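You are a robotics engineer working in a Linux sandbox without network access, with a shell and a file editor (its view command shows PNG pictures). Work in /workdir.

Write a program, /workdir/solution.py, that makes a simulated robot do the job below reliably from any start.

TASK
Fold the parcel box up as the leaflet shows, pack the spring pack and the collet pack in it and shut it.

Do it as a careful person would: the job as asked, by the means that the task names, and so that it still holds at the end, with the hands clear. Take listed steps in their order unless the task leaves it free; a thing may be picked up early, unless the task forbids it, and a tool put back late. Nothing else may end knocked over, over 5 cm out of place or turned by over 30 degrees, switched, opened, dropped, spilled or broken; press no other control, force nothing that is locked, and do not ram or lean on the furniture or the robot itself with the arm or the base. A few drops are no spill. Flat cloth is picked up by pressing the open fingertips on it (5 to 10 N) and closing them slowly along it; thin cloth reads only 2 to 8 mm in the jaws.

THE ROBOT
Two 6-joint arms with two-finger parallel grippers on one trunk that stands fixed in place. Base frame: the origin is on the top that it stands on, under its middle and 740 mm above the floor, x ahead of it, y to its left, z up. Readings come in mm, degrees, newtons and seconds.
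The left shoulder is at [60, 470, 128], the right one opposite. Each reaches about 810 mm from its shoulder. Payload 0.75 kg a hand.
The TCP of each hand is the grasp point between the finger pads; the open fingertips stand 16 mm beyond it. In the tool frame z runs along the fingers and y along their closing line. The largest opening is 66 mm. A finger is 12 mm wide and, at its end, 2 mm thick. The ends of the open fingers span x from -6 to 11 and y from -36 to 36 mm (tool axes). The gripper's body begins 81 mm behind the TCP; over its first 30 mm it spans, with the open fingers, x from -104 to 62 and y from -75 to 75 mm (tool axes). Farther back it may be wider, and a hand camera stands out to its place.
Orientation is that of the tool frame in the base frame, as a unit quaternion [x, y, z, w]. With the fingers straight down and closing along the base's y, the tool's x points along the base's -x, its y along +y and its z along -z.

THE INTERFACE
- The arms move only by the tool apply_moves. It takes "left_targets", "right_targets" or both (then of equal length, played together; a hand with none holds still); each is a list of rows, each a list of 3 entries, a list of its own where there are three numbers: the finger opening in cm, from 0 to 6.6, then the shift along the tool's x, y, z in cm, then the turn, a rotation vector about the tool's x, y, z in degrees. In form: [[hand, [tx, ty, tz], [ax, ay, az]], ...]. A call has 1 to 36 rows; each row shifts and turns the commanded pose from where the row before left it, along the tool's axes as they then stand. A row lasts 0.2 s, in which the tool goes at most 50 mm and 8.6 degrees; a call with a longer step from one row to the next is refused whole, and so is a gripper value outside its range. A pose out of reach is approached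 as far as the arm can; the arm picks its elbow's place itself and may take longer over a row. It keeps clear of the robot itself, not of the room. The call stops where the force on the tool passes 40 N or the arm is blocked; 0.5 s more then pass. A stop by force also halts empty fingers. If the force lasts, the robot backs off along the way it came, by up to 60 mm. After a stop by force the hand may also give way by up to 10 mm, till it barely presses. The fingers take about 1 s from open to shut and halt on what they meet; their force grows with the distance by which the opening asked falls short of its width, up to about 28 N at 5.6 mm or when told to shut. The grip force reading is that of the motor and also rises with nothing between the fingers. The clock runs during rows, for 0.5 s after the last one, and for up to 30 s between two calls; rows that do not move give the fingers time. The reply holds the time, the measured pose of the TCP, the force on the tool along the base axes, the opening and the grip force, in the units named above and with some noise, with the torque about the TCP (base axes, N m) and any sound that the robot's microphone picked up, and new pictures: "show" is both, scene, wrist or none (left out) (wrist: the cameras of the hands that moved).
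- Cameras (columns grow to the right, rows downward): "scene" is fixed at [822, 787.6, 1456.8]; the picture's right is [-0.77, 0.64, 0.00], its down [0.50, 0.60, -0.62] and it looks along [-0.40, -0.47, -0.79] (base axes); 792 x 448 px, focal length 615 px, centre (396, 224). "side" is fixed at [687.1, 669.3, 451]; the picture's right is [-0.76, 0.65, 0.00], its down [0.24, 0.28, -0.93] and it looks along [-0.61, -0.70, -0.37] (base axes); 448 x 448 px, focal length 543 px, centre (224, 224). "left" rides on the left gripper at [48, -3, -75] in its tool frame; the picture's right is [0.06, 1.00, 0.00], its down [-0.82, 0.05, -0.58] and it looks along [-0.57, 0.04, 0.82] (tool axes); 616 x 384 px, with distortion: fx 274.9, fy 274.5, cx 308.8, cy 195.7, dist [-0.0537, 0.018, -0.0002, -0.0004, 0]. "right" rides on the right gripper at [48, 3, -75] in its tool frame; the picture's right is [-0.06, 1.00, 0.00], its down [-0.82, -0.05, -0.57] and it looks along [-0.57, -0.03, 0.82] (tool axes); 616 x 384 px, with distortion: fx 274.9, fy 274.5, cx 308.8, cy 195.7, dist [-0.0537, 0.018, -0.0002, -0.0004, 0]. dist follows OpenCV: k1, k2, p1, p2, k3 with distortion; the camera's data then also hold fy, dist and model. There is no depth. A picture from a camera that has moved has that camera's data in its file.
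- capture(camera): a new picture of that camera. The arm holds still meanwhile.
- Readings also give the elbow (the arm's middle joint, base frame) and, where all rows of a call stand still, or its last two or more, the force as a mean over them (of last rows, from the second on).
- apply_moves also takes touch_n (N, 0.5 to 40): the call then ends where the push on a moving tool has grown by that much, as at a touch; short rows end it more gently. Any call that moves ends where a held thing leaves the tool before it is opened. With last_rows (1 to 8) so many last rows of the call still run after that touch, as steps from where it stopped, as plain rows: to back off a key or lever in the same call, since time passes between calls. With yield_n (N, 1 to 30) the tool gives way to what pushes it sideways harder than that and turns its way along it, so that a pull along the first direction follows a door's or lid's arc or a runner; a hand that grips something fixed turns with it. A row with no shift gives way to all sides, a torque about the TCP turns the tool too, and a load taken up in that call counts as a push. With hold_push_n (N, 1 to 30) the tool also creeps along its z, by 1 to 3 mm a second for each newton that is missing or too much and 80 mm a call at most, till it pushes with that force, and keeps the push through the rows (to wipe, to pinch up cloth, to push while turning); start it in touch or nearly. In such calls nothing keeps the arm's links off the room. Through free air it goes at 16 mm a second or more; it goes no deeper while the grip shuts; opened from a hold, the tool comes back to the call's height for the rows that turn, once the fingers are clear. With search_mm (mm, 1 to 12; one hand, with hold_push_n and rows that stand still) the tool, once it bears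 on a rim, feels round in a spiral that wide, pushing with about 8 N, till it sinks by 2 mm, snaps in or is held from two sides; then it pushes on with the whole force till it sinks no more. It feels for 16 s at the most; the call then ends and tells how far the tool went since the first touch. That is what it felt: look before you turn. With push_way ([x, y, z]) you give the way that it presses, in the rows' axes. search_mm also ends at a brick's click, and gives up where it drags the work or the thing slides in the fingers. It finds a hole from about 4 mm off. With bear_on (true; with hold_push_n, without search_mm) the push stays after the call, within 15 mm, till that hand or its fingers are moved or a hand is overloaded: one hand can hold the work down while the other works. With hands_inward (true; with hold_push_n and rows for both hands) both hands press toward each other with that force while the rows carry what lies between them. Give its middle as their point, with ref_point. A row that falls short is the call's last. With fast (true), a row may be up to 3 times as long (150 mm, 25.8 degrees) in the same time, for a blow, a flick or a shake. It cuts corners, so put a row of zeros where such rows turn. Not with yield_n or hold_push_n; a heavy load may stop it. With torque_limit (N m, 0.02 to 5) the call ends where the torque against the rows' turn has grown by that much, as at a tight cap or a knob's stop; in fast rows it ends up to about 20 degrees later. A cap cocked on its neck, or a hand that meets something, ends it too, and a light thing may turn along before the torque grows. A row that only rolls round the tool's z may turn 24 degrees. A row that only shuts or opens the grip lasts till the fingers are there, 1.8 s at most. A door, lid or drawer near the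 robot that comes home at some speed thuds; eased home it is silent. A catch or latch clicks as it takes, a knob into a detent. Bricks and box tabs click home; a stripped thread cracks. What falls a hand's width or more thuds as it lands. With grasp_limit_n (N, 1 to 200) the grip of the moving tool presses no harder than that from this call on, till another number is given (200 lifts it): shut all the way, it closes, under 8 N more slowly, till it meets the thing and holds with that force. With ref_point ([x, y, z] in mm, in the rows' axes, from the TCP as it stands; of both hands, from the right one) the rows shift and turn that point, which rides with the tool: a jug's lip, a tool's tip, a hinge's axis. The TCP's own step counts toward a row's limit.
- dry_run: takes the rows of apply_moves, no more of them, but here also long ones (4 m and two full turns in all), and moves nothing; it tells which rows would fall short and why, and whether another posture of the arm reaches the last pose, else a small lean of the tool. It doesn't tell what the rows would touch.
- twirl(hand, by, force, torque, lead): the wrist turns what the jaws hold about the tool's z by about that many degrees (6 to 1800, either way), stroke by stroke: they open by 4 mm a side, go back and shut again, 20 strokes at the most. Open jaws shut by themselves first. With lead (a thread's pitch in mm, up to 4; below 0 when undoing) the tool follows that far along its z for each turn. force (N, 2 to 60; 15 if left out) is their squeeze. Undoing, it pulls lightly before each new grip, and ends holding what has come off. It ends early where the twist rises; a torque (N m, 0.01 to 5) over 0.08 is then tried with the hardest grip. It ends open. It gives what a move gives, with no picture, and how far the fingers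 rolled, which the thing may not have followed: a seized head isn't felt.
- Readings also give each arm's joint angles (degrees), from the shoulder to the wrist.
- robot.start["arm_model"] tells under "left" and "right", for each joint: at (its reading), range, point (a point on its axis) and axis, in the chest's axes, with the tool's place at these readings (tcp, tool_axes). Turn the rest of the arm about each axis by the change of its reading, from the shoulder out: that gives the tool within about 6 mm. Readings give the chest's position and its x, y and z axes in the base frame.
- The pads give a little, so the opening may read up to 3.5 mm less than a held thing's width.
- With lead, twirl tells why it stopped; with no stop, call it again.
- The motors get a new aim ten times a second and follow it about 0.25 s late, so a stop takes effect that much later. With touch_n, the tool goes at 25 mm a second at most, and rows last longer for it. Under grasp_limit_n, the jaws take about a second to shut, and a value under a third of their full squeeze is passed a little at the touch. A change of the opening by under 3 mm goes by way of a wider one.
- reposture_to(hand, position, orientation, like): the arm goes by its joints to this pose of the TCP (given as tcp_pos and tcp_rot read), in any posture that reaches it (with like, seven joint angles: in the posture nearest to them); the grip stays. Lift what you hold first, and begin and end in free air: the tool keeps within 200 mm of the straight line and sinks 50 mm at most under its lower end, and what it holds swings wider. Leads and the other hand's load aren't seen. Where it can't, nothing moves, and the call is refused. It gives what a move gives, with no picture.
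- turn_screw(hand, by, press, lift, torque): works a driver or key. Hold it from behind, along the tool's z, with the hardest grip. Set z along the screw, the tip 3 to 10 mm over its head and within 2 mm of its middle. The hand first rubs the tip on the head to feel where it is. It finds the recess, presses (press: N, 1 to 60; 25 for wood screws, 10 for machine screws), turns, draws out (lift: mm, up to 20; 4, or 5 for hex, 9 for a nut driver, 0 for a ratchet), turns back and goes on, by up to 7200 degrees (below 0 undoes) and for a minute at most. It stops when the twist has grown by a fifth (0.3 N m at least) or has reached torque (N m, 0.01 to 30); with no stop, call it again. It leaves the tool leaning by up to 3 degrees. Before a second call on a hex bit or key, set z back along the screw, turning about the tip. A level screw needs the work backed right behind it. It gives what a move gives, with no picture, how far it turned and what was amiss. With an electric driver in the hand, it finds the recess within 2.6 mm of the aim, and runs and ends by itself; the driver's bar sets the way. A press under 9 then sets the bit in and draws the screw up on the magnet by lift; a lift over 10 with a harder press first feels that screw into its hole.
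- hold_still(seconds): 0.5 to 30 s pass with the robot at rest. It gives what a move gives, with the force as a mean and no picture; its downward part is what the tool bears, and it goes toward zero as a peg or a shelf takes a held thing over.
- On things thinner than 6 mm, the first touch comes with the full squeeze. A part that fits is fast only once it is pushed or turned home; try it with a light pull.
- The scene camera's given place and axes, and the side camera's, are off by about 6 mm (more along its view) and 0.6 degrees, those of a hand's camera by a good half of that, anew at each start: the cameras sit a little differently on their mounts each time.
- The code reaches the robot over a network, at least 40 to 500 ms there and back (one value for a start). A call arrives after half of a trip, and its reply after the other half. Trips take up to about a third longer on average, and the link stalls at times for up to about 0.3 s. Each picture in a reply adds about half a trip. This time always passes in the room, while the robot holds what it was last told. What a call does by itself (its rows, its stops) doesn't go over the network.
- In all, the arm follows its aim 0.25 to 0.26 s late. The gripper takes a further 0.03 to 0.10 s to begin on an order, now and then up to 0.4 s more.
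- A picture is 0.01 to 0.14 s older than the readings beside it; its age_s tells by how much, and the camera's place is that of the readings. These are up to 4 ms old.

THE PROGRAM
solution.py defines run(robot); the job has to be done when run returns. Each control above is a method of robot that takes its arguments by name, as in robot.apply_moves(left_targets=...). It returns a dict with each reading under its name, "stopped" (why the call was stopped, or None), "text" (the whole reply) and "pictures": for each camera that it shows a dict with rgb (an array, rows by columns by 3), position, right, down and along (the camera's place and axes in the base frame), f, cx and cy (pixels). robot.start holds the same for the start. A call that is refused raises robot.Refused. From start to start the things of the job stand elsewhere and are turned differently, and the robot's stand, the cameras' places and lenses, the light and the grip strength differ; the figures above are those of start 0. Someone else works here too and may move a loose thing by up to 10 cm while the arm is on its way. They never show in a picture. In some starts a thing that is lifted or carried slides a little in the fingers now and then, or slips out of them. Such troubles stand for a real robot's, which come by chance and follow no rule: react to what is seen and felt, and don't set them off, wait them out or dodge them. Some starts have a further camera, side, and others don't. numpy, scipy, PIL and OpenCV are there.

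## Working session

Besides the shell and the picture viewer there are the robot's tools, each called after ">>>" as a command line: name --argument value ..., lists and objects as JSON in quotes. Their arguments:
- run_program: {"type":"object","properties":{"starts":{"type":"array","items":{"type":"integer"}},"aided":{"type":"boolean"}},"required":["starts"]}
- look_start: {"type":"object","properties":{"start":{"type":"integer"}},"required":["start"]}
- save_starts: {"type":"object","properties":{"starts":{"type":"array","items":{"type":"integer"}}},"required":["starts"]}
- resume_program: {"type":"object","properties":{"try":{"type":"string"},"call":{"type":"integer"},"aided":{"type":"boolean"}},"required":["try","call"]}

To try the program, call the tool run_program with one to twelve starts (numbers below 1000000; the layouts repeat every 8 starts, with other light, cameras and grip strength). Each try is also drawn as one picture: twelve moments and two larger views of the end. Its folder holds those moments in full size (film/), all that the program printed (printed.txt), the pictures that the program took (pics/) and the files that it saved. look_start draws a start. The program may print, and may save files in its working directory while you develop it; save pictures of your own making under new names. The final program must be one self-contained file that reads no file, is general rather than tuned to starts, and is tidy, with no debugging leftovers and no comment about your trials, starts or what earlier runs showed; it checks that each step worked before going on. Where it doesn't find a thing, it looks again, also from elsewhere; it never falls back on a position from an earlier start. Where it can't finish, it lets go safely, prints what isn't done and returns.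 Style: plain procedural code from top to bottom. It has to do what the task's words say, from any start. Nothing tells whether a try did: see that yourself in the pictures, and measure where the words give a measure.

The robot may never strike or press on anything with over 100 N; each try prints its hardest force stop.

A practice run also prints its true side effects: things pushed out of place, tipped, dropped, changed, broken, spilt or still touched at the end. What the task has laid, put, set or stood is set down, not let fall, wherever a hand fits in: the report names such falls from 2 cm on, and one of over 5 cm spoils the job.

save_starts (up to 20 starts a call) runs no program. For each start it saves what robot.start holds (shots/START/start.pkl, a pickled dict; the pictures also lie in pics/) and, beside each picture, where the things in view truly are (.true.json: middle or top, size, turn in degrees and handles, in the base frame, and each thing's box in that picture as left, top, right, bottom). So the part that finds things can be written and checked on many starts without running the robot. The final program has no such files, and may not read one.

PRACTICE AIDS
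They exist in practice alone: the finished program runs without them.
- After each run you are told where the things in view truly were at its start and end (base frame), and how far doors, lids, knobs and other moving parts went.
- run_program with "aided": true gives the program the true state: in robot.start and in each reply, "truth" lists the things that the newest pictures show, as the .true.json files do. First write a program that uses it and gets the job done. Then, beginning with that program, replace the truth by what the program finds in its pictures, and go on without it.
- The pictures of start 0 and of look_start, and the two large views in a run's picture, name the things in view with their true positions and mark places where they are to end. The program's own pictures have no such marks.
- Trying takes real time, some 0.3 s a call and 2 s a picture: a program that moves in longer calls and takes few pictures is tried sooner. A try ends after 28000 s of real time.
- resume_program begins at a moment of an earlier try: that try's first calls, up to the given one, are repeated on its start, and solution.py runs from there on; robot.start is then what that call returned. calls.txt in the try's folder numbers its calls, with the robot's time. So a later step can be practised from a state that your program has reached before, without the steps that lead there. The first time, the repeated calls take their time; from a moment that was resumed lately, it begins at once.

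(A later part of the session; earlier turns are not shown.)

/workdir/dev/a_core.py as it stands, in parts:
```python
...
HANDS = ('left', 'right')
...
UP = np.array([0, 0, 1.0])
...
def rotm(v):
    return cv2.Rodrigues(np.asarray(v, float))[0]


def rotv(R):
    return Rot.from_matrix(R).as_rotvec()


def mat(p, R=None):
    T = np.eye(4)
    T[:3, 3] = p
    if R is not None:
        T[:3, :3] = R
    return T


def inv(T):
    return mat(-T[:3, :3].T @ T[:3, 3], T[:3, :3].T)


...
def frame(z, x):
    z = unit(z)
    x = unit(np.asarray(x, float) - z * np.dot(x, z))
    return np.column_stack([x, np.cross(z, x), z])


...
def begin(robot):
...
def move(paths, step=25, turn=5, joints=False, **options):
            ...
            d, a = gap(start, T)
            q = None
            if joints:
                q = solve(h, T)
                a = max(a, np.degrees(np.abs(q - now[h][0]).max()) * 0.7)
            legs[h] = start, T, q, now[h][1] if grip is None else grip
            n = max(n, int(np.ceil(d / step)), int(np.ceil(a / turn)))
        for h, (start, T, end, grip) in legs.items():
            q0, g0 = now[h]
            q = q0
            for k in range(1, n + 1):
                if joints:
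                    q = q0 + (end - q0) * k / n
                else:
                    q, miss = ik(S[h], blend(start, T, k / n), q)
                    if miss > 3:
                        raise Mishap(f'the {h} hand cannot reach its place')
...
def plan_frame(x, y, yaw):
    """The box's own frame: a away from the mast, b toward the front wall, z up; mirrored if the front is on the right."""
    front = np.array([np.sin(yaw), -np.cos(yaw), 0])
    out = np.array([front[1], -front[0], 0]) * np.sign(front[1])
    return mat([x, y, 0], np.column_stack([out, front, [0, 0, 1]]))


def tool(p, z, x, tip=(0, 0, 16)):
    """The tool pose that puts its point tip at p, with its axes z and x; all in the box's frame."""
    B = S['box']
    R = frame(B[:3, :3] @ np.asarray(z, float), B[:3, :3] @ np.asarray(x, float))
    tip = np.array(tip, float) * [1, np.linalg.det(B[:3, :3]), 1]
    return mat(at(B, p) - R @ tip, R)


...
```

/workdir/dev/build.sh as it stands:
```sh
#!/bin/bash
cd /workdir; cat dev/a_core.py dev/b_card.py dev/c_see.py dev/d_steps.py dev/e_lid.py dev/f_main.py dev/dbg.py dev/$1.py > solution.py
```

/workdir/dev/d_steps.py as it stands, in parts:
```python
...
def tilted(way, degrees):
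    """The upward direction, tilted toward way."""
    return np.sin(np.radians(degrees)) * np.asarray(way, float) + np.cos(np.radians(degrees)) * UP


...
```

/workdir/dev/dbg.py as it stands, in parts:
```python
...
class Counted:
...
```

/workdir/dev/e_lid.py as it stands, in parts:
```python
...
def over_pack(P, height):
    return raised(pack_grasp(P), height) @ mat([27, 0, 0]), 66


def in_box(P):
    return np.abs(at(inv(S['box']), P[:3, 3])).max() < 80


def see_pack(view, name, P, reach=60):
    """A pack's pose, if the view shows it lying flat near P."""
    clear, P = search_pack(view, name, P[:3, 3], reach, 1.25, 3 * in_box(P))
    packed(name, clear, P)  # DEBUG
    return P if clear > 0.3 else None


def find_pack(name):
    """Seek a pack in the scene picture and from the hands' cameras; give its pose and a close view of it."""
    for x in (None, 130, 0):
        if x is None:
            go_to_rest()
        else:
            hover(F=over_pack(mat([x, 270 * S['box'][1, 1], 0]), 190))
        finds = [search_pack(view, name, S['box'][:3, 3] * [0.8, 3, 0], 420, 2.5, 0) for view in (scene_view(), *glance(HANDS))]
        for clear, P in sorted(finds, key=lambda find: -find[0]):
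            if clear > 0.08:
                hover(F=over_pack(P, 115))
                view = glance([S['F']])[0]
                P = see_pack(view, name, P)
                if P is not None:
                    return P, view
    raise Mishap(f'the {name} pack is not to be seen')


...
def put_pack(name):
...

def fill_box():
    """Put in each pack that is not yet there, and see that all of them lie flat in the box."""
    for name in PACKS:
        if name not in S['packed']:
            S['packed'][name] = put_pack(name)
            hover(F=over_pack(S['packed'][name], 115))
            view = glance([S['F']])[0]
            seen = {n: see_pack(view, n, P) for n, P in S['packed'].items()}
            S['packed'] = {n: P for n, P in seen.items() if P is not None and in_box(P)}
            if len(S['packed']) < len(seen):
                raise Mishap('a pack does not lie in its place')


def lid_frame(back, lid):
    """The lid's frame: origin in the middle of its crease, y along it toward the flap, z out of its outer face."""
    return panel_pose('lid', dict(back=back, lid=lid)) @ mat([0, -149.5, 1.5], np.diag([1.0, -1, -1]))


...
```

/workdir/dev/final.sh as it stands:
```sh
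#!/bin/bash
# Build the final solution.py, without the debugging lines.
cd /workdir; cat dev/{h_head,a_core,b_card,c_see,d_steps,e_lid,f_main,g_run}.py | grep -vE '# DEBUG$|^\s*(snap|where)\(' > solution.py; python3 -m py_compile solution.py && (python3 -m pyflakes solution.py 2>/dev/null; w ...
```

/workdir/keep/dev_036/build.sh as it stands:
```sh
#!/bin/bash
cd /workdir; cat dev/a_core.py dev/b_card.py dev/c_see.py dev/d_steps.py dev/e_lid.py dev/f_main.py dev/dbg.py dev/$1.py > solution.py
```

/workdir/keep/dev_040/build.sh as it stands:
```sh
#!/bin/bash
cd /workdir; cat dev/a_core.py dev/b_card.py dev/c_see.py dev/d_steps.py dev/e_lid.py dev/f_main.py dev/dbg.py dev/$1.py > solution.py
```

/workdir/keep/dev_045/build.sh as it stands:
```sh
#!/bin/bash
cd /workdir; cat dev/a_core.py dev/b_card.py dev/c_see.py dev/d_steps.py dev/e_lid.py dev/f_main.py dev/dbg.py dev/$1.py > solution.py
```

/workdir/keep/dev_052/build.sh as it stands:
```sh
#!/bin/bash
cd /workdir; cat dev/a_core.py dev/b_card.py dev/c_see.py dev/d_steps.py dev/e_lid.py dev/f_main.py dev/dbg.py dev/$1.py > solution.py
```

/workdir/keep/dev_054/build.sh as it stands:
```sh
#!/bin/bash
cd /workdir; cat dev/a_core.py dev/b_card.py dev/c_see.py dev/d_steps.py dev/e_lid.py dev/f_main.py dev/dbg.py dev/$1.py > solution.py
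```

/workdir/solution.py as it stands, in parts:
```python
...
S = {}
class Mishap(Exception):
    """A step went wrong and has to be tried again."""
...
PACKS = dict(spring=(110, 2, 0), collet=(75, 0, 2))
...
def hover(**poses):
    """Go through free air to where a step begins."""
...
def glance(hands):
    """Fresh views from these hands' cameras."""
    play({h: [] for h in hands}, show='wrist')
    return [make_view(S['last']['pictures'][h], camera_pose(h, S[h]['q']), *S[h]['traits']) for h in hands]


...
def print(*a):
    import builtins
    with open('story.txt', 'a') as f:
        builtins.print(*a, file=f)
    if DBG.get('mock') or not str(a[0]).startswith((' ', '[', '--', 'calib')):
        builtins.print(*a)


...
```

View /workdir/runs/059_start53/film/08_857s.png

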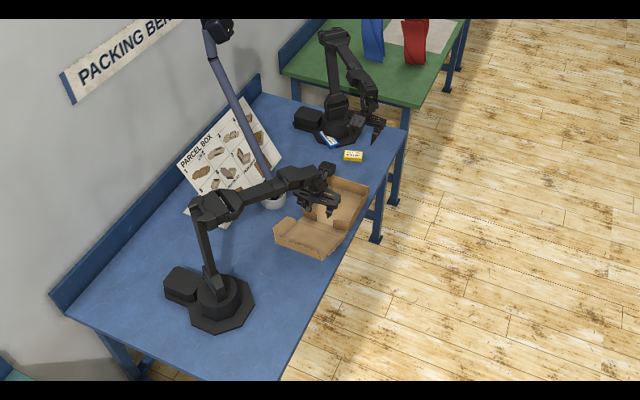

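```bash
cd /workdir; python3 - <<'P'
s=open('dev/e_lid.py').read()
old=s[s.index("def fill_box():"):s.index("def lid_frame(")]
new='''def fill_box():
    """Put in each pack that is not yet there, and see that all of them lie flat in the box."""
    for name in PACKS:
        if name not in S['packed']:
            S['packed'][name] = put_pack(name)
            for packed_name, P in list(S['packed'].items())[::-1]:
                P = inspect_pack(packed_name, P)[0]
                if P is None or not in_box(P):
                    del S['packed'][packed_name]
                    raise Mishap(f'the {packed_name} pack does not lie in its place')


'''
s=s.replace(old,new)
s=s.replace('''def find_pack(name):''','''def inspect_pack(name, P):
    """Look at a pack's supposed place from right above; give its pose, if it is there, and the view."""
    hover(F=over_pack(P, 115))
    view = glance([S['F']])[0]
    return see_pack(view, name, P), view


def find_pack(name):''')
s=s.replace('''                hover(F=over_pack(P, 115))
                view = glance([S['F']])[0]
                P = see_pack(view, name, P)
                if P is not None:''','''                P, view = inspect_pack(name, P)
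                if P is not None:''')
open('dev/e_lid.py','w').write(s)
P
dev/final.sh; grep -nE "DEBUG|snap|where\(h|record|dbg|DBG" solution.py | head; python3 -c "import pyflakes" ; cat runs/051_start2/printed.txt | head -80; cat dev/exp15.py
```

```text
1366 solution.py
425:    return np.where(hit & (t > 0), t, np.inf).min(0)


def run(robot):
    begin(Counted(robot))
    PK={0:((79,306,-155),(217,252,161)),1:((13,286,165),(231,302,-177)),2:((42,240,-176),(198,307,-153)),3:((67,313,-155),(200,322,-144)),4:((49,296,148),(267,272,178)),5:((4,331,149),(189,345,-164)),6:((-2,275,139),(223,327,151)),7:((270,-292,-15),(34,-340,22))}
    h='left'; S['F'],S['K']=HANDS; S['box']=plan_frame(226,66,np.pi)
    hover(F=(tool([-130,200,140],-UP,[-1,0,0]),66))
    first=True
    for x,y,a in [(79,306,-155),(67,313,-155),(4,331,149),(34,340,-22),(49,296,148),(60,360,0),(60,380,0),(189,345,-164),(150,400,45),(-40,380,-45),(-60,300,0)]:
        out=[]
        for flip in (1,-1):
          for ly,lx in [(0,0),(20,0),(-20,0),(0,12),(0,25),(20,12),(-20,12)]:
            P=mat([x,y,0],rotm([0,0,np.radians(a)]))
            if P[0,0]<0: P=P@mat([0,0,0],rotm([0,0,np.pi]))
            z=-UP+np.tan(np.radians(ly))*P[:3,0]+np.tan(np.radians(lx))*P[:3,1]
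            R=frame(z,-flip*P[:3,0]); G=mat(P[:3,3]+3*UP-R@[3,0,16],R)
            rows=[];cur=S[h]['cmd']
            for T in (raised(G,110),G):
                D=inv(cur)@T; cur=T; rows.append([6.6,(D[:3,3]/10).tolist(),np.degrees(rotv(D[:3,:3])).tolist()])
            try:
                r=robot.dry_run(left_targets=rows); t=r['text']
            except robot.Refused as e:
                t='REF '+str(e); r={}
            if first or (x,ly,lx,flip)==(34,0,0,1): print(' ',{k:v for k,v in r.items() if k!='pictures'}); first=False
            m=re.findall(r'row (\d)[^;]*?(body|reach|limit|joint)[^;]*; short by ([\d.]+)',t)
            out.append(f"{ly},{lx}:"+('ok' if 'short' not in t else '/'.join(f'{a}{b[0]}{float(c):.0f}' for a,b,c in m) or t[:60]))
          if x==79 or flip==1: print(' ',x,y,a,flip,*out[-7:])
          if x!=79: breakTraceback (most recent call last):
  File "<string>", line 1, in <module>
    import pyflakes
ModuleNotFoundError: No module named 'pyflakes'
```

```bash
cd /workdir; for s in 48 49 50 51 52 53 54 55; do echo "=== $s"; grep -E "Trouble|STOP|ASTRAY|STUCK|DONE" runs/059_start$s/story.txt | grep -v packing | cut -c1-220; done; sed -n '/-- 6/,/-- 7/p' runs/059_start52/story.txt | cut -c1-200
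```

```text
=== 48
 STOP stopped in row 4 (left hand): the held thing left the tool; the commanded pose is now the measured one []
 STOP stopped in row 8 (left hand): the held thing left the tool; the commanded pose is now the measured one []
=== 49
 STOP stopped in row 7 (left hand): the held thing left the tool; the commanded pose is now the measured one []
DONE
=== 50
 STOP stopped in row 13 (left hand): the held thing left the tool; the commanded pose is now the measured one []
 STOP stopped in row 5 (left hand): the held thing left the tool; the commanded pose is now the measured one []
 STOP stopped in row 2 (left hand): the held thing left the tool; the commanded pose is now the measured one []
DONE
=== 51
 STOP stopped in row 12 (left hand): the held thing left the tool; the commanded pose is now the measured one []
 STOP stopped in row 5 (left hand): the held thing left the tool; the commanded pose is now the measured one []
=== 52
 STOP stopped in row 4 (left hand): the force on the tool passed its limit at 40 N (the readings are from after the stop); the commanded pose is now the measured one []
Trouble with the crease of the inner wall: stopped in row 4 (left hand): the force on the tool passed its limit at 40 N (the readings are from after the stop); the commanded pose is now the measured one.
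 STOP stopped in row 12 (left hand): the held thing left the tool; the commanded pose is now the measured one []
 STOP stopped in row 1 (left hand): the held thing left the tool; the commanded pose is now the measured one []
DONE
=== 53
 STOP stopped in row 12 (left hand): the held thing left the tool; the commanded pose is now the measured one []
 STOP stopped in row 2 (left hand): the held thing left the tool; the commanded pose is now the measured one []
 STOP stopped in row 2 (left hand): the held thing left the tool; the commanded pose is now the measured one []
 STOP stopped in row 1 (left hand): the held thing left the tool; the commanded pose is now the measured one []
 STOP stopped in row 5 (left hand): the held thing left the tool; the commanded pose is now the measured one []
 STOP stopped in row 4 (left hand): the held thing left the tool; the commanded pose is now the measured one []
 STOP None ["left hand out of reach, approached as far as the arm can: row 7 (row 7: the arm would meet the robot's body; short by 6.0 mm and 1.0 degrees)"]
=== 54
 STOP stopped in row 4 (left hand): the held thing left the tool; the commanded pose is now the measured one []
 STOP stopped in row 3 (left hand): the held thing left the tool; the commanded pose is now the measured one []
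 STOP stopped in row 3 (left hand): the held thing left the tool; the commanded pose is now the measured one []
DONE
=== 55
 STOP stopped in row 13 (right hand): the held thing left the tool; the commanded pose is now the measured one []
 STOP stopped in row 5 (right hand): the held thing left the tool; the commanded pose is now the measured one []
DONE
-- 6 the crease of the inner wall 155
  [162] tipped [-2.   1.1  0.1] tilt10 s-=76
 STOP stopped in row 4 (left hand): the force on the tool passed its limit at 40 N (the readings are from after the stop); the commanded pose is now the measured one []
Trouble with the crease of the inner wall: stopped in row 4 (left hand): the force on the tool passed its limit at 40 N (the readings are from after the stop); the commanded pose is now the measured o
    in crease_top:801 move:275 play:234
[173] t=454 look q0.55 [221.9 -17.2] err[-0.1  0.2  0. ] moved[ 8.3  1.1 -0.2] front:1/0 top:-1/-0 |
  [180] slid [ 6.7  0.5 -1.3]  s-=68
[184] t=474 look q0.56 [215.7 -20.3] err[-0.   0.1 -0.2] moved[ 3.7 -0.4 -1.2] |
  [191] tipped [-1.   0.   0.1] tilt9 s-=76
  top propped r-11.5 n-1.6 F[-3.  4.  1.] H[-1.  0. -6.] inner=1 top=1 front=2 back=1 [1.4 0.3 0.6]
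  top held r-11.4 n-1.5 F[-1.  2.  1.] H[-0. -0. 23.] inner=6 top=7 [ 1.6 -0.3  0.4]
  top swept r-18.0 n 7.8 F[-3.  9.  0.] H[-0. -0. 26.] inner=13 top=59 [ 1.6 -0.3  0.4]
[205] t=536 look q0.53 [214.7 -23. ] err[-0.1  0.5  0.1] moved[-0.9 -3.1 -0.4] front:1/1 top:63/62 | e++=73 top=62
-- 7 the front wall 205
```

```bash
cd /workdir; cat > dev/lint.py <<'P'
"""Undefined and unused top-level names in solution.py."""
import ast,builtins,symtable,re
src=open('solution.py').read(); tree=ast.parse(src)
top=symtable.symtable(src,'s','exec')
defined={s.get_name() for s in top.get_symbols() if s.is_assigned() or s.is_imported() or s.is_namespace()}
used=set()
def walk(t,path):
    for s in t.get_symbols():
        if s.is_referenced() and (s.is_global() or t is top):
            used.add(s.get_name())
            if s.get_name() not in defined and not hasattr(builtins,s.get_name()): print('undefined',s.get_name(),path)
        if t is not top and s.is_local() and not s.is_referenced() and not s.get_name().startswith(('_','.')):
            def deep(u): return any((c.get_name()==s.get_name() and c.is_referenced()) for ch in u.get_children() for c in ch.get_symbols()) or any(deep(ch) for ch in u.get_children())
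            if not deep(t): print('unused local',s.get_name(),path)
    for c in t.get_children(): walk(c,path+'/'+c.get_name())
walk(top,'')
print('unused top',defined-used-{'run'})
print('longest line',max(map(len,src.split('\n'))))
P
python3 dev/lint.py; cat runs/051_start2/story.txt | cut -c1-250 | head -30
```

```text
unused local start /play
unused local g0 /move
unused local sense /make_rims
unused local way /make_rims
unused local box /all_panels
unused local folds /all_panels
unused local used /fit_edges
unused local offsets /fit_edges
unused local poses /fit_edges/offsets
unused local creases /fit_state
unused local views /locate
unused local box /locate
unused local creases /locate
unused local shift /locate
unused local arms /calibrate/misses
unused local B /calibrate/misses
unused local inset /search_pack/along_sides
unused local ends /search_pack/along_sides
unused local sides /search_pack/along_sides
unused local name /bend_over
unused local along /bend_over
unused local x /bend_over
unused local r /bend_over
unused local drag /slide_blank
unused local push /raise_front
unused local pinch /raise_back
unused local size /way_clear
unused local height /go_to_rest
unused local n /survey
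unused top set()
longest line 173
  {'stopped': None, 'text': "left hand would fall short: row 2 (row 2: the arm would meet the robot's body; short by 35.0 mm and 0.0 degrees; no clear posture reaches the last pose from here; it does with the tool turned by [5.0, 14.0, 0.0] degrees a
  79 306 -155 1 0,0:2b35 20,0:2b20 -20,0:2b44 0,12:ok 0,25:ok 20,12:ok -20,12:ok
  79 306 -155 -1 0,0:2b32 20,0:ok -20,0:2b35 0,12:ok 0,25:ok 20,12:ok -20,12:ok
  67 313 -155 1 0,0:2b58 20,0:2b50 -20,0:2b67 0,12:ok 0,25:ok 20,12:ok -20,12:2b33
  4 331 149 1 0,0:2b89 20,0:2b90 -20,0:2b87 0,12:2b81 0,25:ok 20,12:2b83 -20,12:2b78
  {'stopped': None, 'text': "left hand would fall short: row 2 (row 2: the arm would meet the robot's body; short by 89.0 mm and 0.0 degrees; no clear posture reaches the last pose from here)", 'left hand would fall short': "row 2 (row 2: the arm wou
  34 340 -22 1 0,0:2b89 20,0:2b92 -20,0:2b90 0,12:2b81 0,25:2b75 20,12:2b84 -20,12:2b84
  49 296 148 1 0,0:ok 20,0:2b46 -20,0:ok 0,12:ok 0,25:ok 20,12:ok -20,12:ok
  60 360 0 1 0,0:2b89 20,0:2b90 -20,0:2b90 0,12:2b83 0,25:2b75 20,12:2b84 -20,12:2b84
  60 380 0 1 0,0:1b4 20,0:1b8 -20,0:1b8 0,12:2b105 0,25:2b96 20,12:2b109 -20,12:2b110
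  189 345 -164 1 0,0:2b17 20,0:2b41 -20,0:ok 0,12:ok 0,25:ok 20,12:ok -20,12:ok
  150 400 45 1 0,0:2b84 20,0:2b86 -20,0:2b86 0,12:2b76 0,25:2b70 20,12:2b79 -20,12:2b78
  -40 380 -45 1 0,0:2b96 20,0:2b99 -20,0:2b98 0,12:2b90 0,25:2b82 20,12:2b92 -20,12:2b90
  -60 300 0 1 0,0:ok 20,0:ok -20,0:ok 0,12:ok 0,25:ok 20,12:ok -20,12:ok
```

```bash
cd /workdir; sed -i 's/q0, g0 = now\[h\]/q = q0 = now[h][0]/; /^            q = q0$/d' dev/a_core.py; grep -n -A3 "q = q0 = " dev/a_core.py; dev/final.sh
```

```text
264:            q = q0 = now[h][0]
265-            for k in range(1, n + 1):
266-                if joints:
267-                    q = q0 + (end - q0) * k / n
1365 solution.py
```

>>> run_program --starts '[56,57]'

```text
start 56: the program ran to its end; ended at 895 s after 335 calls; force stops 0; side effects: none; picture: runs/060_start56/film.png
truly, at the start (base frame, mm): parcel box middle [166.0, -2.0, 2.0], turned 174.0 degrees; spring pack middle [79.0, 306.0, 9.0], turned -155.0 degrees; parcel box inside top [165.0, -4.0, 3.0], turned 174.0 degrees; collet pack middle [216.0, 252.0, 9.0], turned 161.0 degrees; parcel box left lid wing middle [249.0, -256.0, 2.0], turned to 0.0 degrees (shut 90.0, open 0.0); parcel box inner wall middle [184.0, 180.0, 2.0], turned to -0.0 degrees (shut 90.0, open 0.0); parcel box lid flap middle [130.0, -355.0, 2.0], turned to 0.0 degrees (shut 90.0, open 0.0); parcel box wall top middle [181.0, 150.0, 2.0], turned to -0.0 degrees (shut 90.0, open 0.0); parcel box left front ear middle [295.0, 108.0, 2.0], turned to -0.0 degrees (shut 90.0, open 0.0); parcel box front wall middle [178.0, 121.0, 2.0], turned to -0.0 degrees (shut 90.0, open 0.0); parcel box lid middle [142.0, -242.0, 2.0], turned to 0.0 degrees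 (shut 90.0, open 0.0); parcel box left back ear middle [271.0, -136.0, 2.0], turned to 0.0 degrees (shut 90.0, open 0.0); parcel box right front ear middle [60.0, 132.0, 2.0], turned to -0.0 degrees (shut 90.0, open 0.0); parcel box left side middle [283.0, -14.0, 2.0], turned to 0.0 degrees (shut 90.0, open 0.0)
truly, at the end (base frame, mm): parcel box middle [230.0, 78.0, 2.0], turned -175.0 degrees; spring pack middle [232.0, 43.0, 12.0], turned -173.0 degrees; parcel box inside top [230.0, 76.0, 3.0], turned -175.0 degrees; collet pack middle [226.0, 110.0, 12.0], turned -175.0 degrees; parcel box wall top middle [221.0, 171.0, 55.0], turned to 86.5 degrees (shut 90.0, open 0.0); parcel box front wall middle [221.0, 174.0, 28.0], turned to 89.5 degrees (shut 90.0, open 0.0); parcel box inner wall middle [222.0, 167.0, 29.0], turned to 92.9 degrees (shut 90.0, open 0.0); parcel box left front ear middle [283.0, 177.0, 28.0], turned to 89.6 degrees (shut 90.0, open 0.0); parcel box lid flap middle [222.0, 164.0, 27.0], turned to 88.9 degrees (shut 90.0, open 0.0); parcel box back wall middle [238.0, -18.0, 28.0], turned to 90.4 degrees (shut 90.0, open 0.0); parcel box left back ear middle [300.0, -9.0, 28.0], turned to 90.0 degrees (shut 90.0, open 0.0); parcel box right front ear middle [159.0, 165.0, 28.0], turned to 89.6 degrees (shut 90.0, open 0.0); parcel box right back ear middle [176.0, -21.0, 28.0], turned to 90.0 degrees (shut 90.0, open 0.0); parcel box lid middle [230.0, 73.0, 52.0], turned to 91.3 degrees (shut 90.0, open 0.0); parcel box left lid wing middle [317.0, 84.0, 31.0], turned to 88.0 degrees (shut 90.0, open 0.0); parcel box left side middle [321.0, 86.0, 28.0], turned to 89.4 degrees (shut 90.0, open 0.0)
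truly, parts that move: parcel box left lid wing turns from 90 (shut) to 0 (open) degrees: 0 at the start, -0.2 to 108.6 on the way, 88 at the end; parcel box inner wall turns from 90 (shut) to 0 (open) degrees: -0 at the start, -0 to 98.4 on the way, 92.9 at the end; parcel box lid flap turns from 90 (shut) to 0 (open) degrees: 0 at the start, -9.7 to 124.6 on the way, 88.9 at the end; parcel box wall top turns from 90 (shut) to 0 (open) degrees: -0 at the start, -0.4 to 97.2 on the way, 86.5 at the end; parcel box left front ear turns from 90 (shut) to 0 (open) degrees: -0 at the start, -1.3 to 139.3 on the way, 89.6 at the end; parcel box front wall turns from 90 (shut) to 0 (open) degrees: -0 at the start, -0.9 to 96.3 on the way, 89.5 at the end; parcel box lid turns from 90 (shut) to 0 (open) degrees: 0 at the start, -1.4 to 91.3 on the way, 91.3 at the end; parcel box left back ear turns from 90 (shut) to 0 (open) degrees: 0 at the start, -1.4 to 139.3 on the way, 90 at the end
The box is folded, packed and shut.

start 57: the program ran to its end; ended at 998 s after 385 calls; force stops 0; side effects: none; picture: runs/060_start57/film.png
truly, at the start (base frame, mm): parcel box middle [255.0, -3.0, 2.0], turned -167.0 degrees; spring pack middle [13.0, 286.0, 9.0], turned 165.0 degrees; parcel box inside top [255.0, -5.0, 3.0], turned -167.0 degrees; collet pack middle [231.0, 302.0, 9.0], turned -177.0 degrees; parcel box lid flap middle [337.0, -348.0, 2.0], turned to 0.0 degrees (shut 90.0, open 0.0); parcel box lid middle [311.0, -238.0, 2.0], turned to 0.0 degrees (shut 90.0, open 0.0); parcel box left lid wing middle [417.0, -216.0, 2.0], turned to 0.0 degrees (shut 90.0, open 0.0); parcel box right lid wing middle [207.0, -266.0, 2.0],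 turned to 0.0 degrees (shut 90.0, open 0.0); parcel box inner wall middle [212.0, 174.0, 2.0], turned to -0.0 degrees (shut 90.0, open 0.0); parcel box wall top middle [219.0, 146.0, 2.0], turned to -0.0 degrees (shut 90.0, open 0.0); parcel box left front ear middle [341.0, 144.0, 2.0], turned to -0.0 degrees (shut 90.0, open 0.0); parcel box back wall middle [283.0, -123.0, 2.0], turned to -0.0 degrees (shut 90.0, open 0.0); parcel box left back ear middle [398.0, -95.0, 2.0], turned to 0.0 degrees (shut 90.0, open 0.0); parcel box front wall middle [226.0, 117.0, 2.0], turned to -0.0 degrees (shut 90.0, open 0.0); parcel box right back ear middle [169.0, -150.0, 2.0], turned to 0.0 degrees (shut 90.0, open 0.0)
truly, at the end (base frame, mm): parcel box middle [237.0, 76.0, 2.0], turned -175.0 degrees; spring pack middle [240.0, 43.0, 12.0], turned -176.0 degrees; parcel box inside top [238.0, 74.0, 3.0], turned -175.0 degrees; collet pack middle [234.0, 110.0, 12.0], turned -176.0 degrees; parcel box wall top middle [229.0, 169.0, 55.0], turned to 85.8 degrees (shut 90.0, open 0.0); parcel box front wall middle [229.0, 172.0, 28.0], turned to 89.5 degrees (shut 90.0, open 0.0); parcel box inner wall middle [230.0, 165.0, 29.0], turned to 93.4 degrees (shut 90.0, open 0.0); parcel box left front ear middle [292.0, 174.0, 28.0], turned to 89.6 degrees (shut 90.0, open 0.0); parcel box lid flap middle [230.0, 162.0, 27.0], turned to 89.0 degrees (shut 90.0, open 0.0); parcel box back wall middle [246.0, -20.0, 28.0], turned to 90.4 degrees (shut 90.0, open 0.0); parcel box left back ear middle [308.0, -12.0, 28.0], turned to 90.0 degrees (shut 90.0, open 0.0); parcel box right front ear middle [167.0, 164.0, 28.0], turned to 89.6 degrees (shut 90.0, open 0.0); parcel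 box right back ear middle [183.0, -22.0, 28.0], turned to 90.0 degrees (shut 90.0, open 0.0); parcel box lid middle [238.0, 71.0, 52.0], turned to 91.3 degrees (shut 90.0, open 0.0); parcel box left lid wing middle [325.0, 82.0, 31.0], turned to 88.0 degrees (shut 90.0, open 0.0); parcel box left side middle [329.0, 84.0, 28.0], turned to 89.4 degrees (shut 90.0, open 0.0)
truly, parts that move: parcel box lid flap turns from 90 (shut) to 0 (open) degrees: 0 at the start, -8.7 to 127.8 on the way, 89 at the end; parcel box lid turns from 90 (shut) to 0 (open) degrees: 0 at the start, -1.7 to 91.3 on the way, 91.3 at the end; parcel box left lid wing turns from 90 (shut) to 0 (open) degrees: 0 at the start, -0.3 to 108 on the way, 88 at the end; parcel box right lid wing turns from 90 (shut) to 0 (open) degrees: 0 at the start, 0 to 113.9 on the way, 88 at the end; parcel box inner wall turns from 90 (shut) to 0 (open) degrees: -0 at the start, -0 to 101.6 on the way, 93.4 at the end; parcel box wall top turns from 90 (shut) to 0 (open) degrees: -0 at the start, -0.4 to 97 on the way, 85.8 at the end; parcel box left front ear turns from 90 (shut) to 0 (open) degrees: -0 at the start, -0.9 to 139 on the way, 89.6 at the end; parcel box back wall turns from 90 (shut) to 0 (open) degrees: -0 at the start, -0.7 to 90.5 on the way, 90.4 at the end
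Trouble with packing: stopped in row 9 (left hand): the held thing left the tool; the commanded pose is now the measured one.
Trouble with packing: stopped in row 8 (left hand): the held thing left the tool; the commanded pose is now the measured one.
The box is folded, packed and shut.
```

```bash
cd /workdir; cp solution.py keep/final_060.py; cp -r dev keep/dev_060; ls runs/060_start57 runs/060_start57/pics | head -80; sed -n 285,350p runs/060_start57/calls.txt | cut -c1-200
```

```text
runs/060_start57:
calls.txt
film
film.png
pics
printed.txt
solution.py

runs/060_start57/pics:
000_left.json
000_left.png
000_right.json
000_right.png
000_scene.json
000_scene.png
000_side.json
000_side.png
001_scene.json
001_scene.png
002_left.json
002_left.png
002_right.json
002_right.png
006_left.json
006_left.png
006_right.json
006_right.png
007_left.json
007_left.png
007_right.json
007_right.png
009_left.json
009_left.png
009_right.json
009_right.png
010_left.json
010_left.png
010_right.json
010_right.png
012_left.json
012_left.png
012_right.json
012_right.png
014_left.json
014_left.png
014_right.json
014_right.png
017_left.json
017_left.png
017_right.json
017_right.png
030_left.json
030_left.png
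030_right.json
030_right.png
043_left.json
043_left.png
043_right.json
043_right.png
068_left.json
068_left.png
068_right.json
068_right.png
081_left.json
081_left.png
081_right.json
081_right.png
104_left.json
104_left.png
104_right.json
104_right.png
116_left.json
116_left.png
116_right.json
116_right.png
128_left.json
128_left.png
128_right.json
128_right.png
140_left.json
285 769.6 s apply_moves
286 771.5 s apply_moves
287 773.2 s apply_moves
288 775.0 s apply_moves
289 777.4 s apply_moves
290 778.8 s apply_moves
291 780.1 s apply_moves
292 781.5 s apply_moves
293 782.9 s apply_moves
294 784.9 s apply_moves
295 786.9 s apply_moves
296 789.1 s apply_moves
297 790.5 s apply_moves
298 794.9 s apply_moves
299 795.7 s apply_moves
300 797.1 s apply_moves
301 797.2 s capture
302 798.1 s apply_moves
303 806.3 s apply_moves
304 807.0 s apply_moves
305 810.8 s apply_moves
306 811.6 s apply_moves
307 813.5 s apply_moves
308 815.3 s apply_moves
309 817.1 s apply_moves
310 821.7 s apply_moves
311 822.9 s apply_moves
312 824.9 s apply_moves
313 826.5 s apply_moves
314 828.1 s apply_moves
315 829.5 s apply_moves
316 830.4 s apply_moves
317 835.9 s apply_moves
318 836.0 s capture
319 836.9 s apply_moves
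320 844.6 s apply_moves
321 845.4 s apply_moves
322 849.1 s apply_moves
323 849.9 s apply_moves
324 851.8 s apply_moves
325 853.8 s apply_moves
326 855.6 s apply_moves
327 857.8 s apply_moves
328 859.3 s apply_moves
329 860.7 s apply_moves
330 862.1 s apply_moves
331 863.7 s apply_moves
332 865.7 s apply_moves
333 867.7 s apply_moves
334 869.9 s apply_moves
335 871.2 s apply_moves
336 876.1 s apply_moves
337 876.9 s apply_moves
338 878.2 s apply_moves
339 878.3 s capture
340 879.2 s apply_moves
341 886.5 s apply_moves
342 887.3 s apply_moves
343 890.4 s apply_moves
344 891.2 s apply_moves
345 893.0 s apply_moves
346 895.0 s apply_moves
347 896.8 s apply_moves
348 900.2 s apply_moves
349 901.4 s apply_moves
350 903.4 s apply_moves
```

View /workdir/runs/060_start57/film.png

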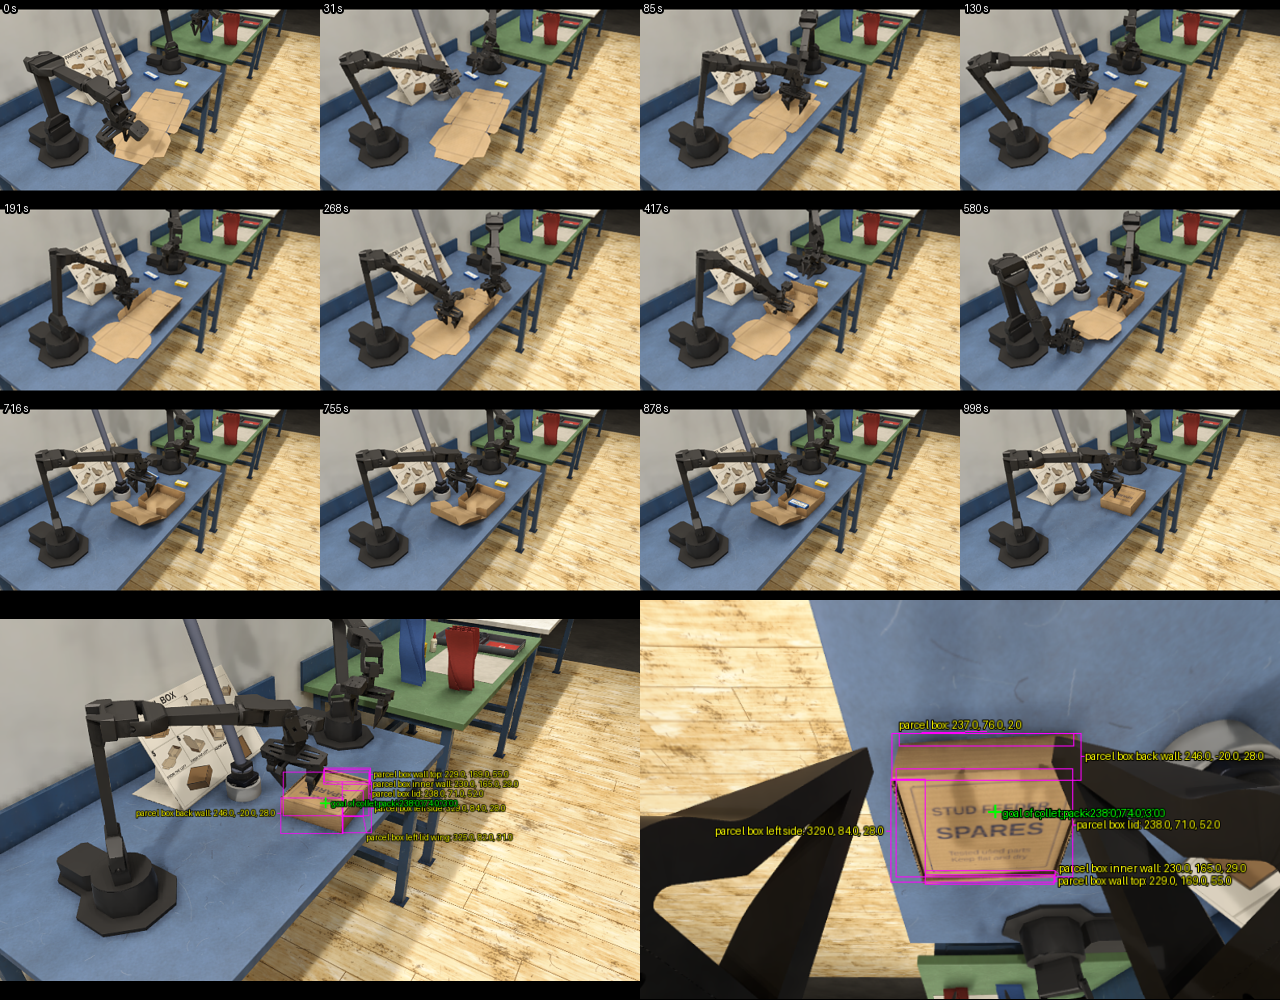

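```bash
cd /workdir; ls runs/060_start57/pics | grep -E "^(2[6-9]|3[0-6]).*png" | tr '\n' ' '; python3 - <<'P'
import cv2,glob,numpy as np
fs=[f for f in sorted(glob.glob('runs/060_start57/pics/*_left.png')) if 280<=int(f.split('/')[-1][:3])<=345]
ims=[]
for f in fs[:16]:
    im=cv2.resize(cv2.imread(f)[::-1,::-1],None,fx=.55,fy=.55,interpolation=cv2.INTER_AREA).copy()
    cv2.putText(im,f.split('/')[-1][:3],(4,16),0,.6,(0,0,255),2); ims.append(im)
while len(ims)%4: ims.append(ims[0]*0)
cv2.imwrite('m.png',np.vstack([np.hstack(ims[i:i+4]) for i in range(0,len(ims),4)]))
P
```

```text
268_left.png 268_right.png 281_left.png 281_right.png 294_left.png 294_right.png 308_left.png 308_right.png 310_scene.png 311_left.png 311_right.png 313_scene.png 314_left.png 314_right.png 316_scene.png 317_left.png 317_right.png 319_left.png 326_left.png 326_right.png 328_scene.png 329_left.png 329_right.png 331_left.png 333_left.png 347_left.png 347_right.png 350_scene.png 351_left.png 351_right.png 353_left.png 355_left.png 365_left.png 367_scene.png 368_left.png 368_right.png 
```

View /workdir/m.png

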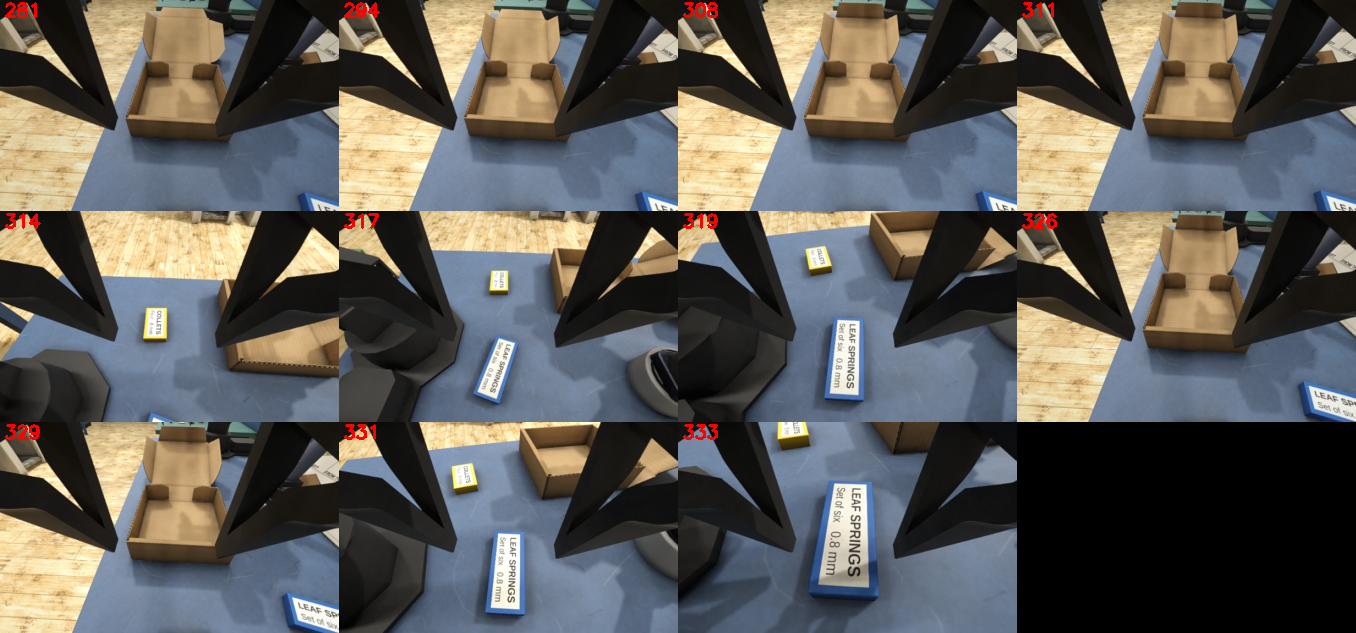

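```bash
cd /workdir; python3 - <<'P'
import cv2,glob,numpy as np
fs=[f for f in sorted(glob.glob('runs/060_start57/pics/*_left.png')) if 346<=int(f.split('/')[-1][:3])<=425]
ims=[]
for f in fs[:16]:
    im=cv2.resize(cv2.imread(f)[::-1,::-1],None,fx=.55,fy=.55,interpolation=cv2.INTER_AREA).copy()
    cv2.putText(im,f.split('/')[-1][:3],(4,16),0,.6,(0,0,255),2); ims.append(im)
while len(ims)%4: ims.append(ims[0]*0)
cv2.imwrite('m.png',np.vstack([np.hstack(ims[i:i+4]) for i in range(0,len(ims),4)]))
P
```

```text
(no output)
```

View /workdir/m.png

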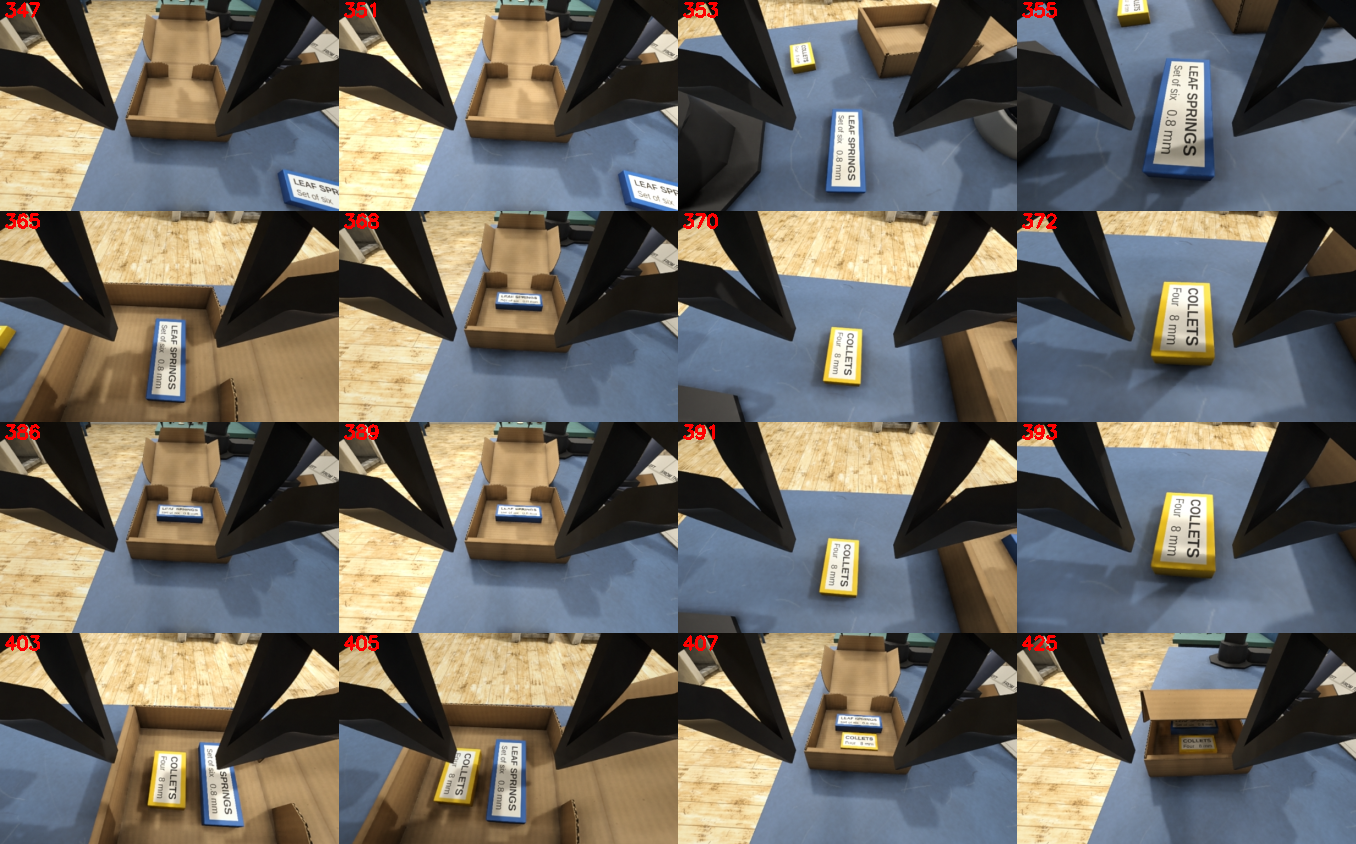

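```bash
cd /workdir; cat > dev/exp16.py <<'P'


def run(robot):
    begin(Counted(robot))
    h='left'; S['F'],S['K']=HANDS; S['box']=plan_frame(226,66,np.pi)
    hover(F=(tool([-130,200,140],-UP,[-1,0,0]),66))
    o=S[h]['pt'][0]*[1,1,0]
    print(' lim',np.degrees(S[h]['lim']).round().tolist(),o)
    def probe(az,lean,roll,g,z=20,skew=0):
        out=np.array([np.cos(np.radians(az)),np.sin(np.radians(az)),0])
        way=rotm([0,0,np.radians(skew)])@out
        R=frame(-tilted(way,lean),-way)@rotm([0,0,np.radians(roll)])
        rows=[];cur=S[h]['cmd']
        for r,zz in ((210,150),(210,z),(50,z)):
            T=mat(o+r*out+zz*UP-R@[3,0,16],R)
            D=inv(cur)@T; cur=T; rows.append([g/10,(D[:3,3]/10).tolist(),np.degrees(rotv(D[:3,:3])).tolist()])
        try: t=robot.dry_run(left_targets=rows)['text']
        except robot.Refused as e: t='REF '+str(e)
        m=re.findall(r'row (\d): [^;]*?(body|reach|limit|joint|itself)[^;]*; short by ([\d.]+)',t)
        return 'ok' if 'short' not in t else '/'.join(f'{a}{b[0]}{float(c)+50*(a=="3"):.0f}' for a,b,c in m[:1]) or t[40:120]
    for lean,roll,g in [(10,0,0),(25,0,0),(25,0,66),(25,90,0),(25,90,66),(25,180,0),(35,0,0),(45,0,0),(55,0,0)]:
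        print(' ',lean,roll,g,*[probe(az,lean,roll,g) for az in range(-150,-14,15)])
    for z in (5,12,30,45,60):
        print('  z',z,*[probe(az,25,0,0,z) for az in range(-150,-14,15)])
    for skew in (-60,-30,30,60):
        print('  skew',skew,*[probe(az,35,0,0,20,skew) for az in range(-150,-14,15)])
P
dev/build.sh exp16
```

```text
(no output)
```

>>> run_program --starts '[2]' --aided true

```text
start 2: the program ran to its end; ended at 13 s after 181 calls; force stops 0; side effects: none; picture: runs/061_start2/film.png
truly, at the start (base frame, mm): parcel box middle [190.0, -6.0, 2.0], turned 177.0 degrees; spring pack middle [42.0, 240.0, 9.0], turned -176.0 degrees; parcel box inside top [190.0, -8.0, 3.0], turned 177.0 degrees; collet pack middle [198.0, 307.0, 9.0], turned -153.0 degrees; parcel box left lid wing middle [284.0, -257.0, 2.0], turned to 0.0 degrees (shut 90.0, open 0.0); parcel box lid flap middle [170.0, -360.0, 2.0], turned to 0.0 degrees (shut 90.0, open 0.0); parcel box inner wall middle [201.0, 176.0, 2.0], turned to -0.0 degrees (shut 90.0, open 0.0); parcel box lid middle [176.0, -247.0, 2.0], turned to 0.0 degrees (shut 90.0, open 0.0); parcel box wall top middle [199.0, 147.0, 2.0], turned to -0.0 degrees (shut 90.0, open 0.0); parcel box left front ear middle [315.0, 110.0, 2.0], turned to -0.0 degrees (shut 90.0, open 0.0); parcel box front wall middle [197.0, 117.0, 2.0], turned to -0.0 degrees (shut 90.0, open 0.0); parcel box left back ear middle [301.0, -135.0, 2.0], turned to 0.0 degrees (shut 90.0, open 0.0); parcel box right front ear middle [79.0, 123.0, 2.0], turned to -0.0 degrees (shut 90.0, open 0.0); parcel box right lid wing middle [68.0, -244.0, 2.0], turned to 0.0 degrees (shut 90.0, open 0.0)
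truly, at the end (base frame, mm): parcel box middle [190.0, -6.0, 2.0], turned 177.0 degrees; spring pack middle [42.0, 240.0, 9.0], turned -176.0 degrees; parcel box inside top [190.0, -8.0, 3.0], turned 177.0 degrees; collet pack middle [198.0, 307.0, 9.0], turned -153.0 degrees; parcel box inner wall middle [201.0, 176.0, 2.0], turned to -0.0 degrees (shut 90.0, open 0.0); parcel box right front ear middle [79.0, 123.0, 2.0], turned to -0.0 degrees (shut 90.0, open 0.0); parcel box wall top middle [199.0, 147.0, 2.0], turned to -0.0 degrees (shut 90.0, open 0.0); parcel box front wall middle [197.0, 117.0, 2.0], turned to -0.0 degrees (shut 90.0, open 0.0); parcel box left front ear middle [315.0, 110.0, 2.0], turned to -0.0 degrees (shut 90.0, open 0.0); parcel box right side middle [72.0, 1.0, 2.0], turned to 0.0 degrees (shut 90.0, open 0.0); parcel box left lid wing middle [284.0, -257.0, 2.0], turned to 0.0 degrees (shut 90.0, open 0.0); parcel box lid flap middle [170.0, -360.0, 2.0], turned to 0.0 degrees (shut 90.0, open 0.0); parcel box lid middle [176.0, -247.0, 2.0], turned to 0.0 degrees (shut 90.0, open 0.0); parcel box left side middle [308.0, -13.0, 2.0], turned to 0.0 degrees (shut 90.0, open 0.0); parcel box left back ear middle [301.0, -135.0, 2.0], turned to 0.0 degrees (shut 90.0, open 0.0); parcel box right back ear middle [65.0, -121.0, 2.0], turned to 0.0 degrees (shut 90.0, open 0.0)
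truly, parts that move: parcel box left lid wing turns from 90 (shut) to 0 (open) degrees: 0 at the start, 0 to 0 on the way, 0 at the end; parcel box lid flap turns from 90 (shut) to 0 (open) degrees: 0 at the start, 0 to 0 on the way, 0 at the end; parcel box inner wall turns from 90 (shut) to 0 (open) degrees: -0 at the start, -0 to -0 on the way, -0 at the end; parcel box lid turns from 90 (shut) to 0 (open) degrees: 0 at the start, 0 to 0 on the way, 0 at the end; parcel box wall top turns from 90 (shut) to 0 (open) degrees: -0 at the start, -0 to -0 on the way, -0 at the end; parcel box left front ear turns from 90 (shut) to 0 (open) degrees: -0 at the start, -0 to -0 on the way, -0 at the end; parcel box front wall turns from 90 (shut) to 0 (open) degrees: -0 at the start, -0 to -0 on the way, -0 at the end; parcel box left back ear turns from 90 (shut) to 0 (open) degrees: 0 at the start, 0 to 0 on the way, 0 at the end
```

```bash
cd /workdir; cat runs/061_start2/story.txt | cut -c1-260
```

```text
 lim [[-175.0, 175.0], [-104.0, 70.0], [2.0, 178.0], [-175.0, 175.0], [-105.0, 126.0], [-175.0, 175.0]] [ 60. 470.   0.]
  10 0 0 2b12 3b167 3b117 3b120 3b120 3b116 3b120 3b120 3b118 3b121
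  25 0 0 3b194 3b150 3b111 3b113 3b111 3b108 3b114 3b114 3b113 3b114
  25 0 66 3b194 3b150 3b111 3b113 3b111 3b108 3b114 3b114 3b113 3b114
  25 90 0 1j141 1j114 1j85 1j55 1j25 3b135 3b143 3b149 3b149 3b145
  25 90 66 1j141 1j114 1j85 1j55 1j25 3b135 3b143 3b149 3b149 3b145
  25 180 0 1j18 1j13 1j9 1j6 1j3 1j1 1j2 1j5 1j5 1j6
  35 0 0 3b190 3b140 3b109 3b112 3b110 3b106 3b111 3b111 3b110 3b111
  45 0 0 3b188 3b129 3b106 3b108 3b108 3b103 3b108 3b110 3b108 3b110
  55 0 0 3b184 3b122 3b104 3b106 3b105 3b101 3b106 3b107 3b106 3b108
  z 5 3b194 3b150 3b106 3b108 3b106 3b104 3b109 3b109 3b108 3b110
  z 12 3b194 3b150 3b107 3b110 3b108 3b105 3b111 3b111 3b110 3b111
  z 30 3b194 3b150 3b114 3b117 3b115 3b111 3b116 3b116 3b115 3b118
  z 45 3b193 3b145 3b115 3b117 3b115 3b111 3b117 3b117 3b116 3b119
  z 60 3b192 3b137 3b115 3b117 3b115 3b111 3b118 3b118 3b117 3b118
  skew -60 1j159 1j131 1j100 3b148 3b150 3b146 3b139 3b144 3b147 3b151
  skew -30 1j171 3b171 3b126 3b129 3b129 3b124 3b116 3b122 3b129 3b131
  skew 30 3b166 3b130 3b128 3b120 3b116 3b125 3b130 3b130 3b126 3b123
  skew 60 3b149 3b149 3b147 3b142 3b140 3b148 3b152 3b150 3b148 3b145
```

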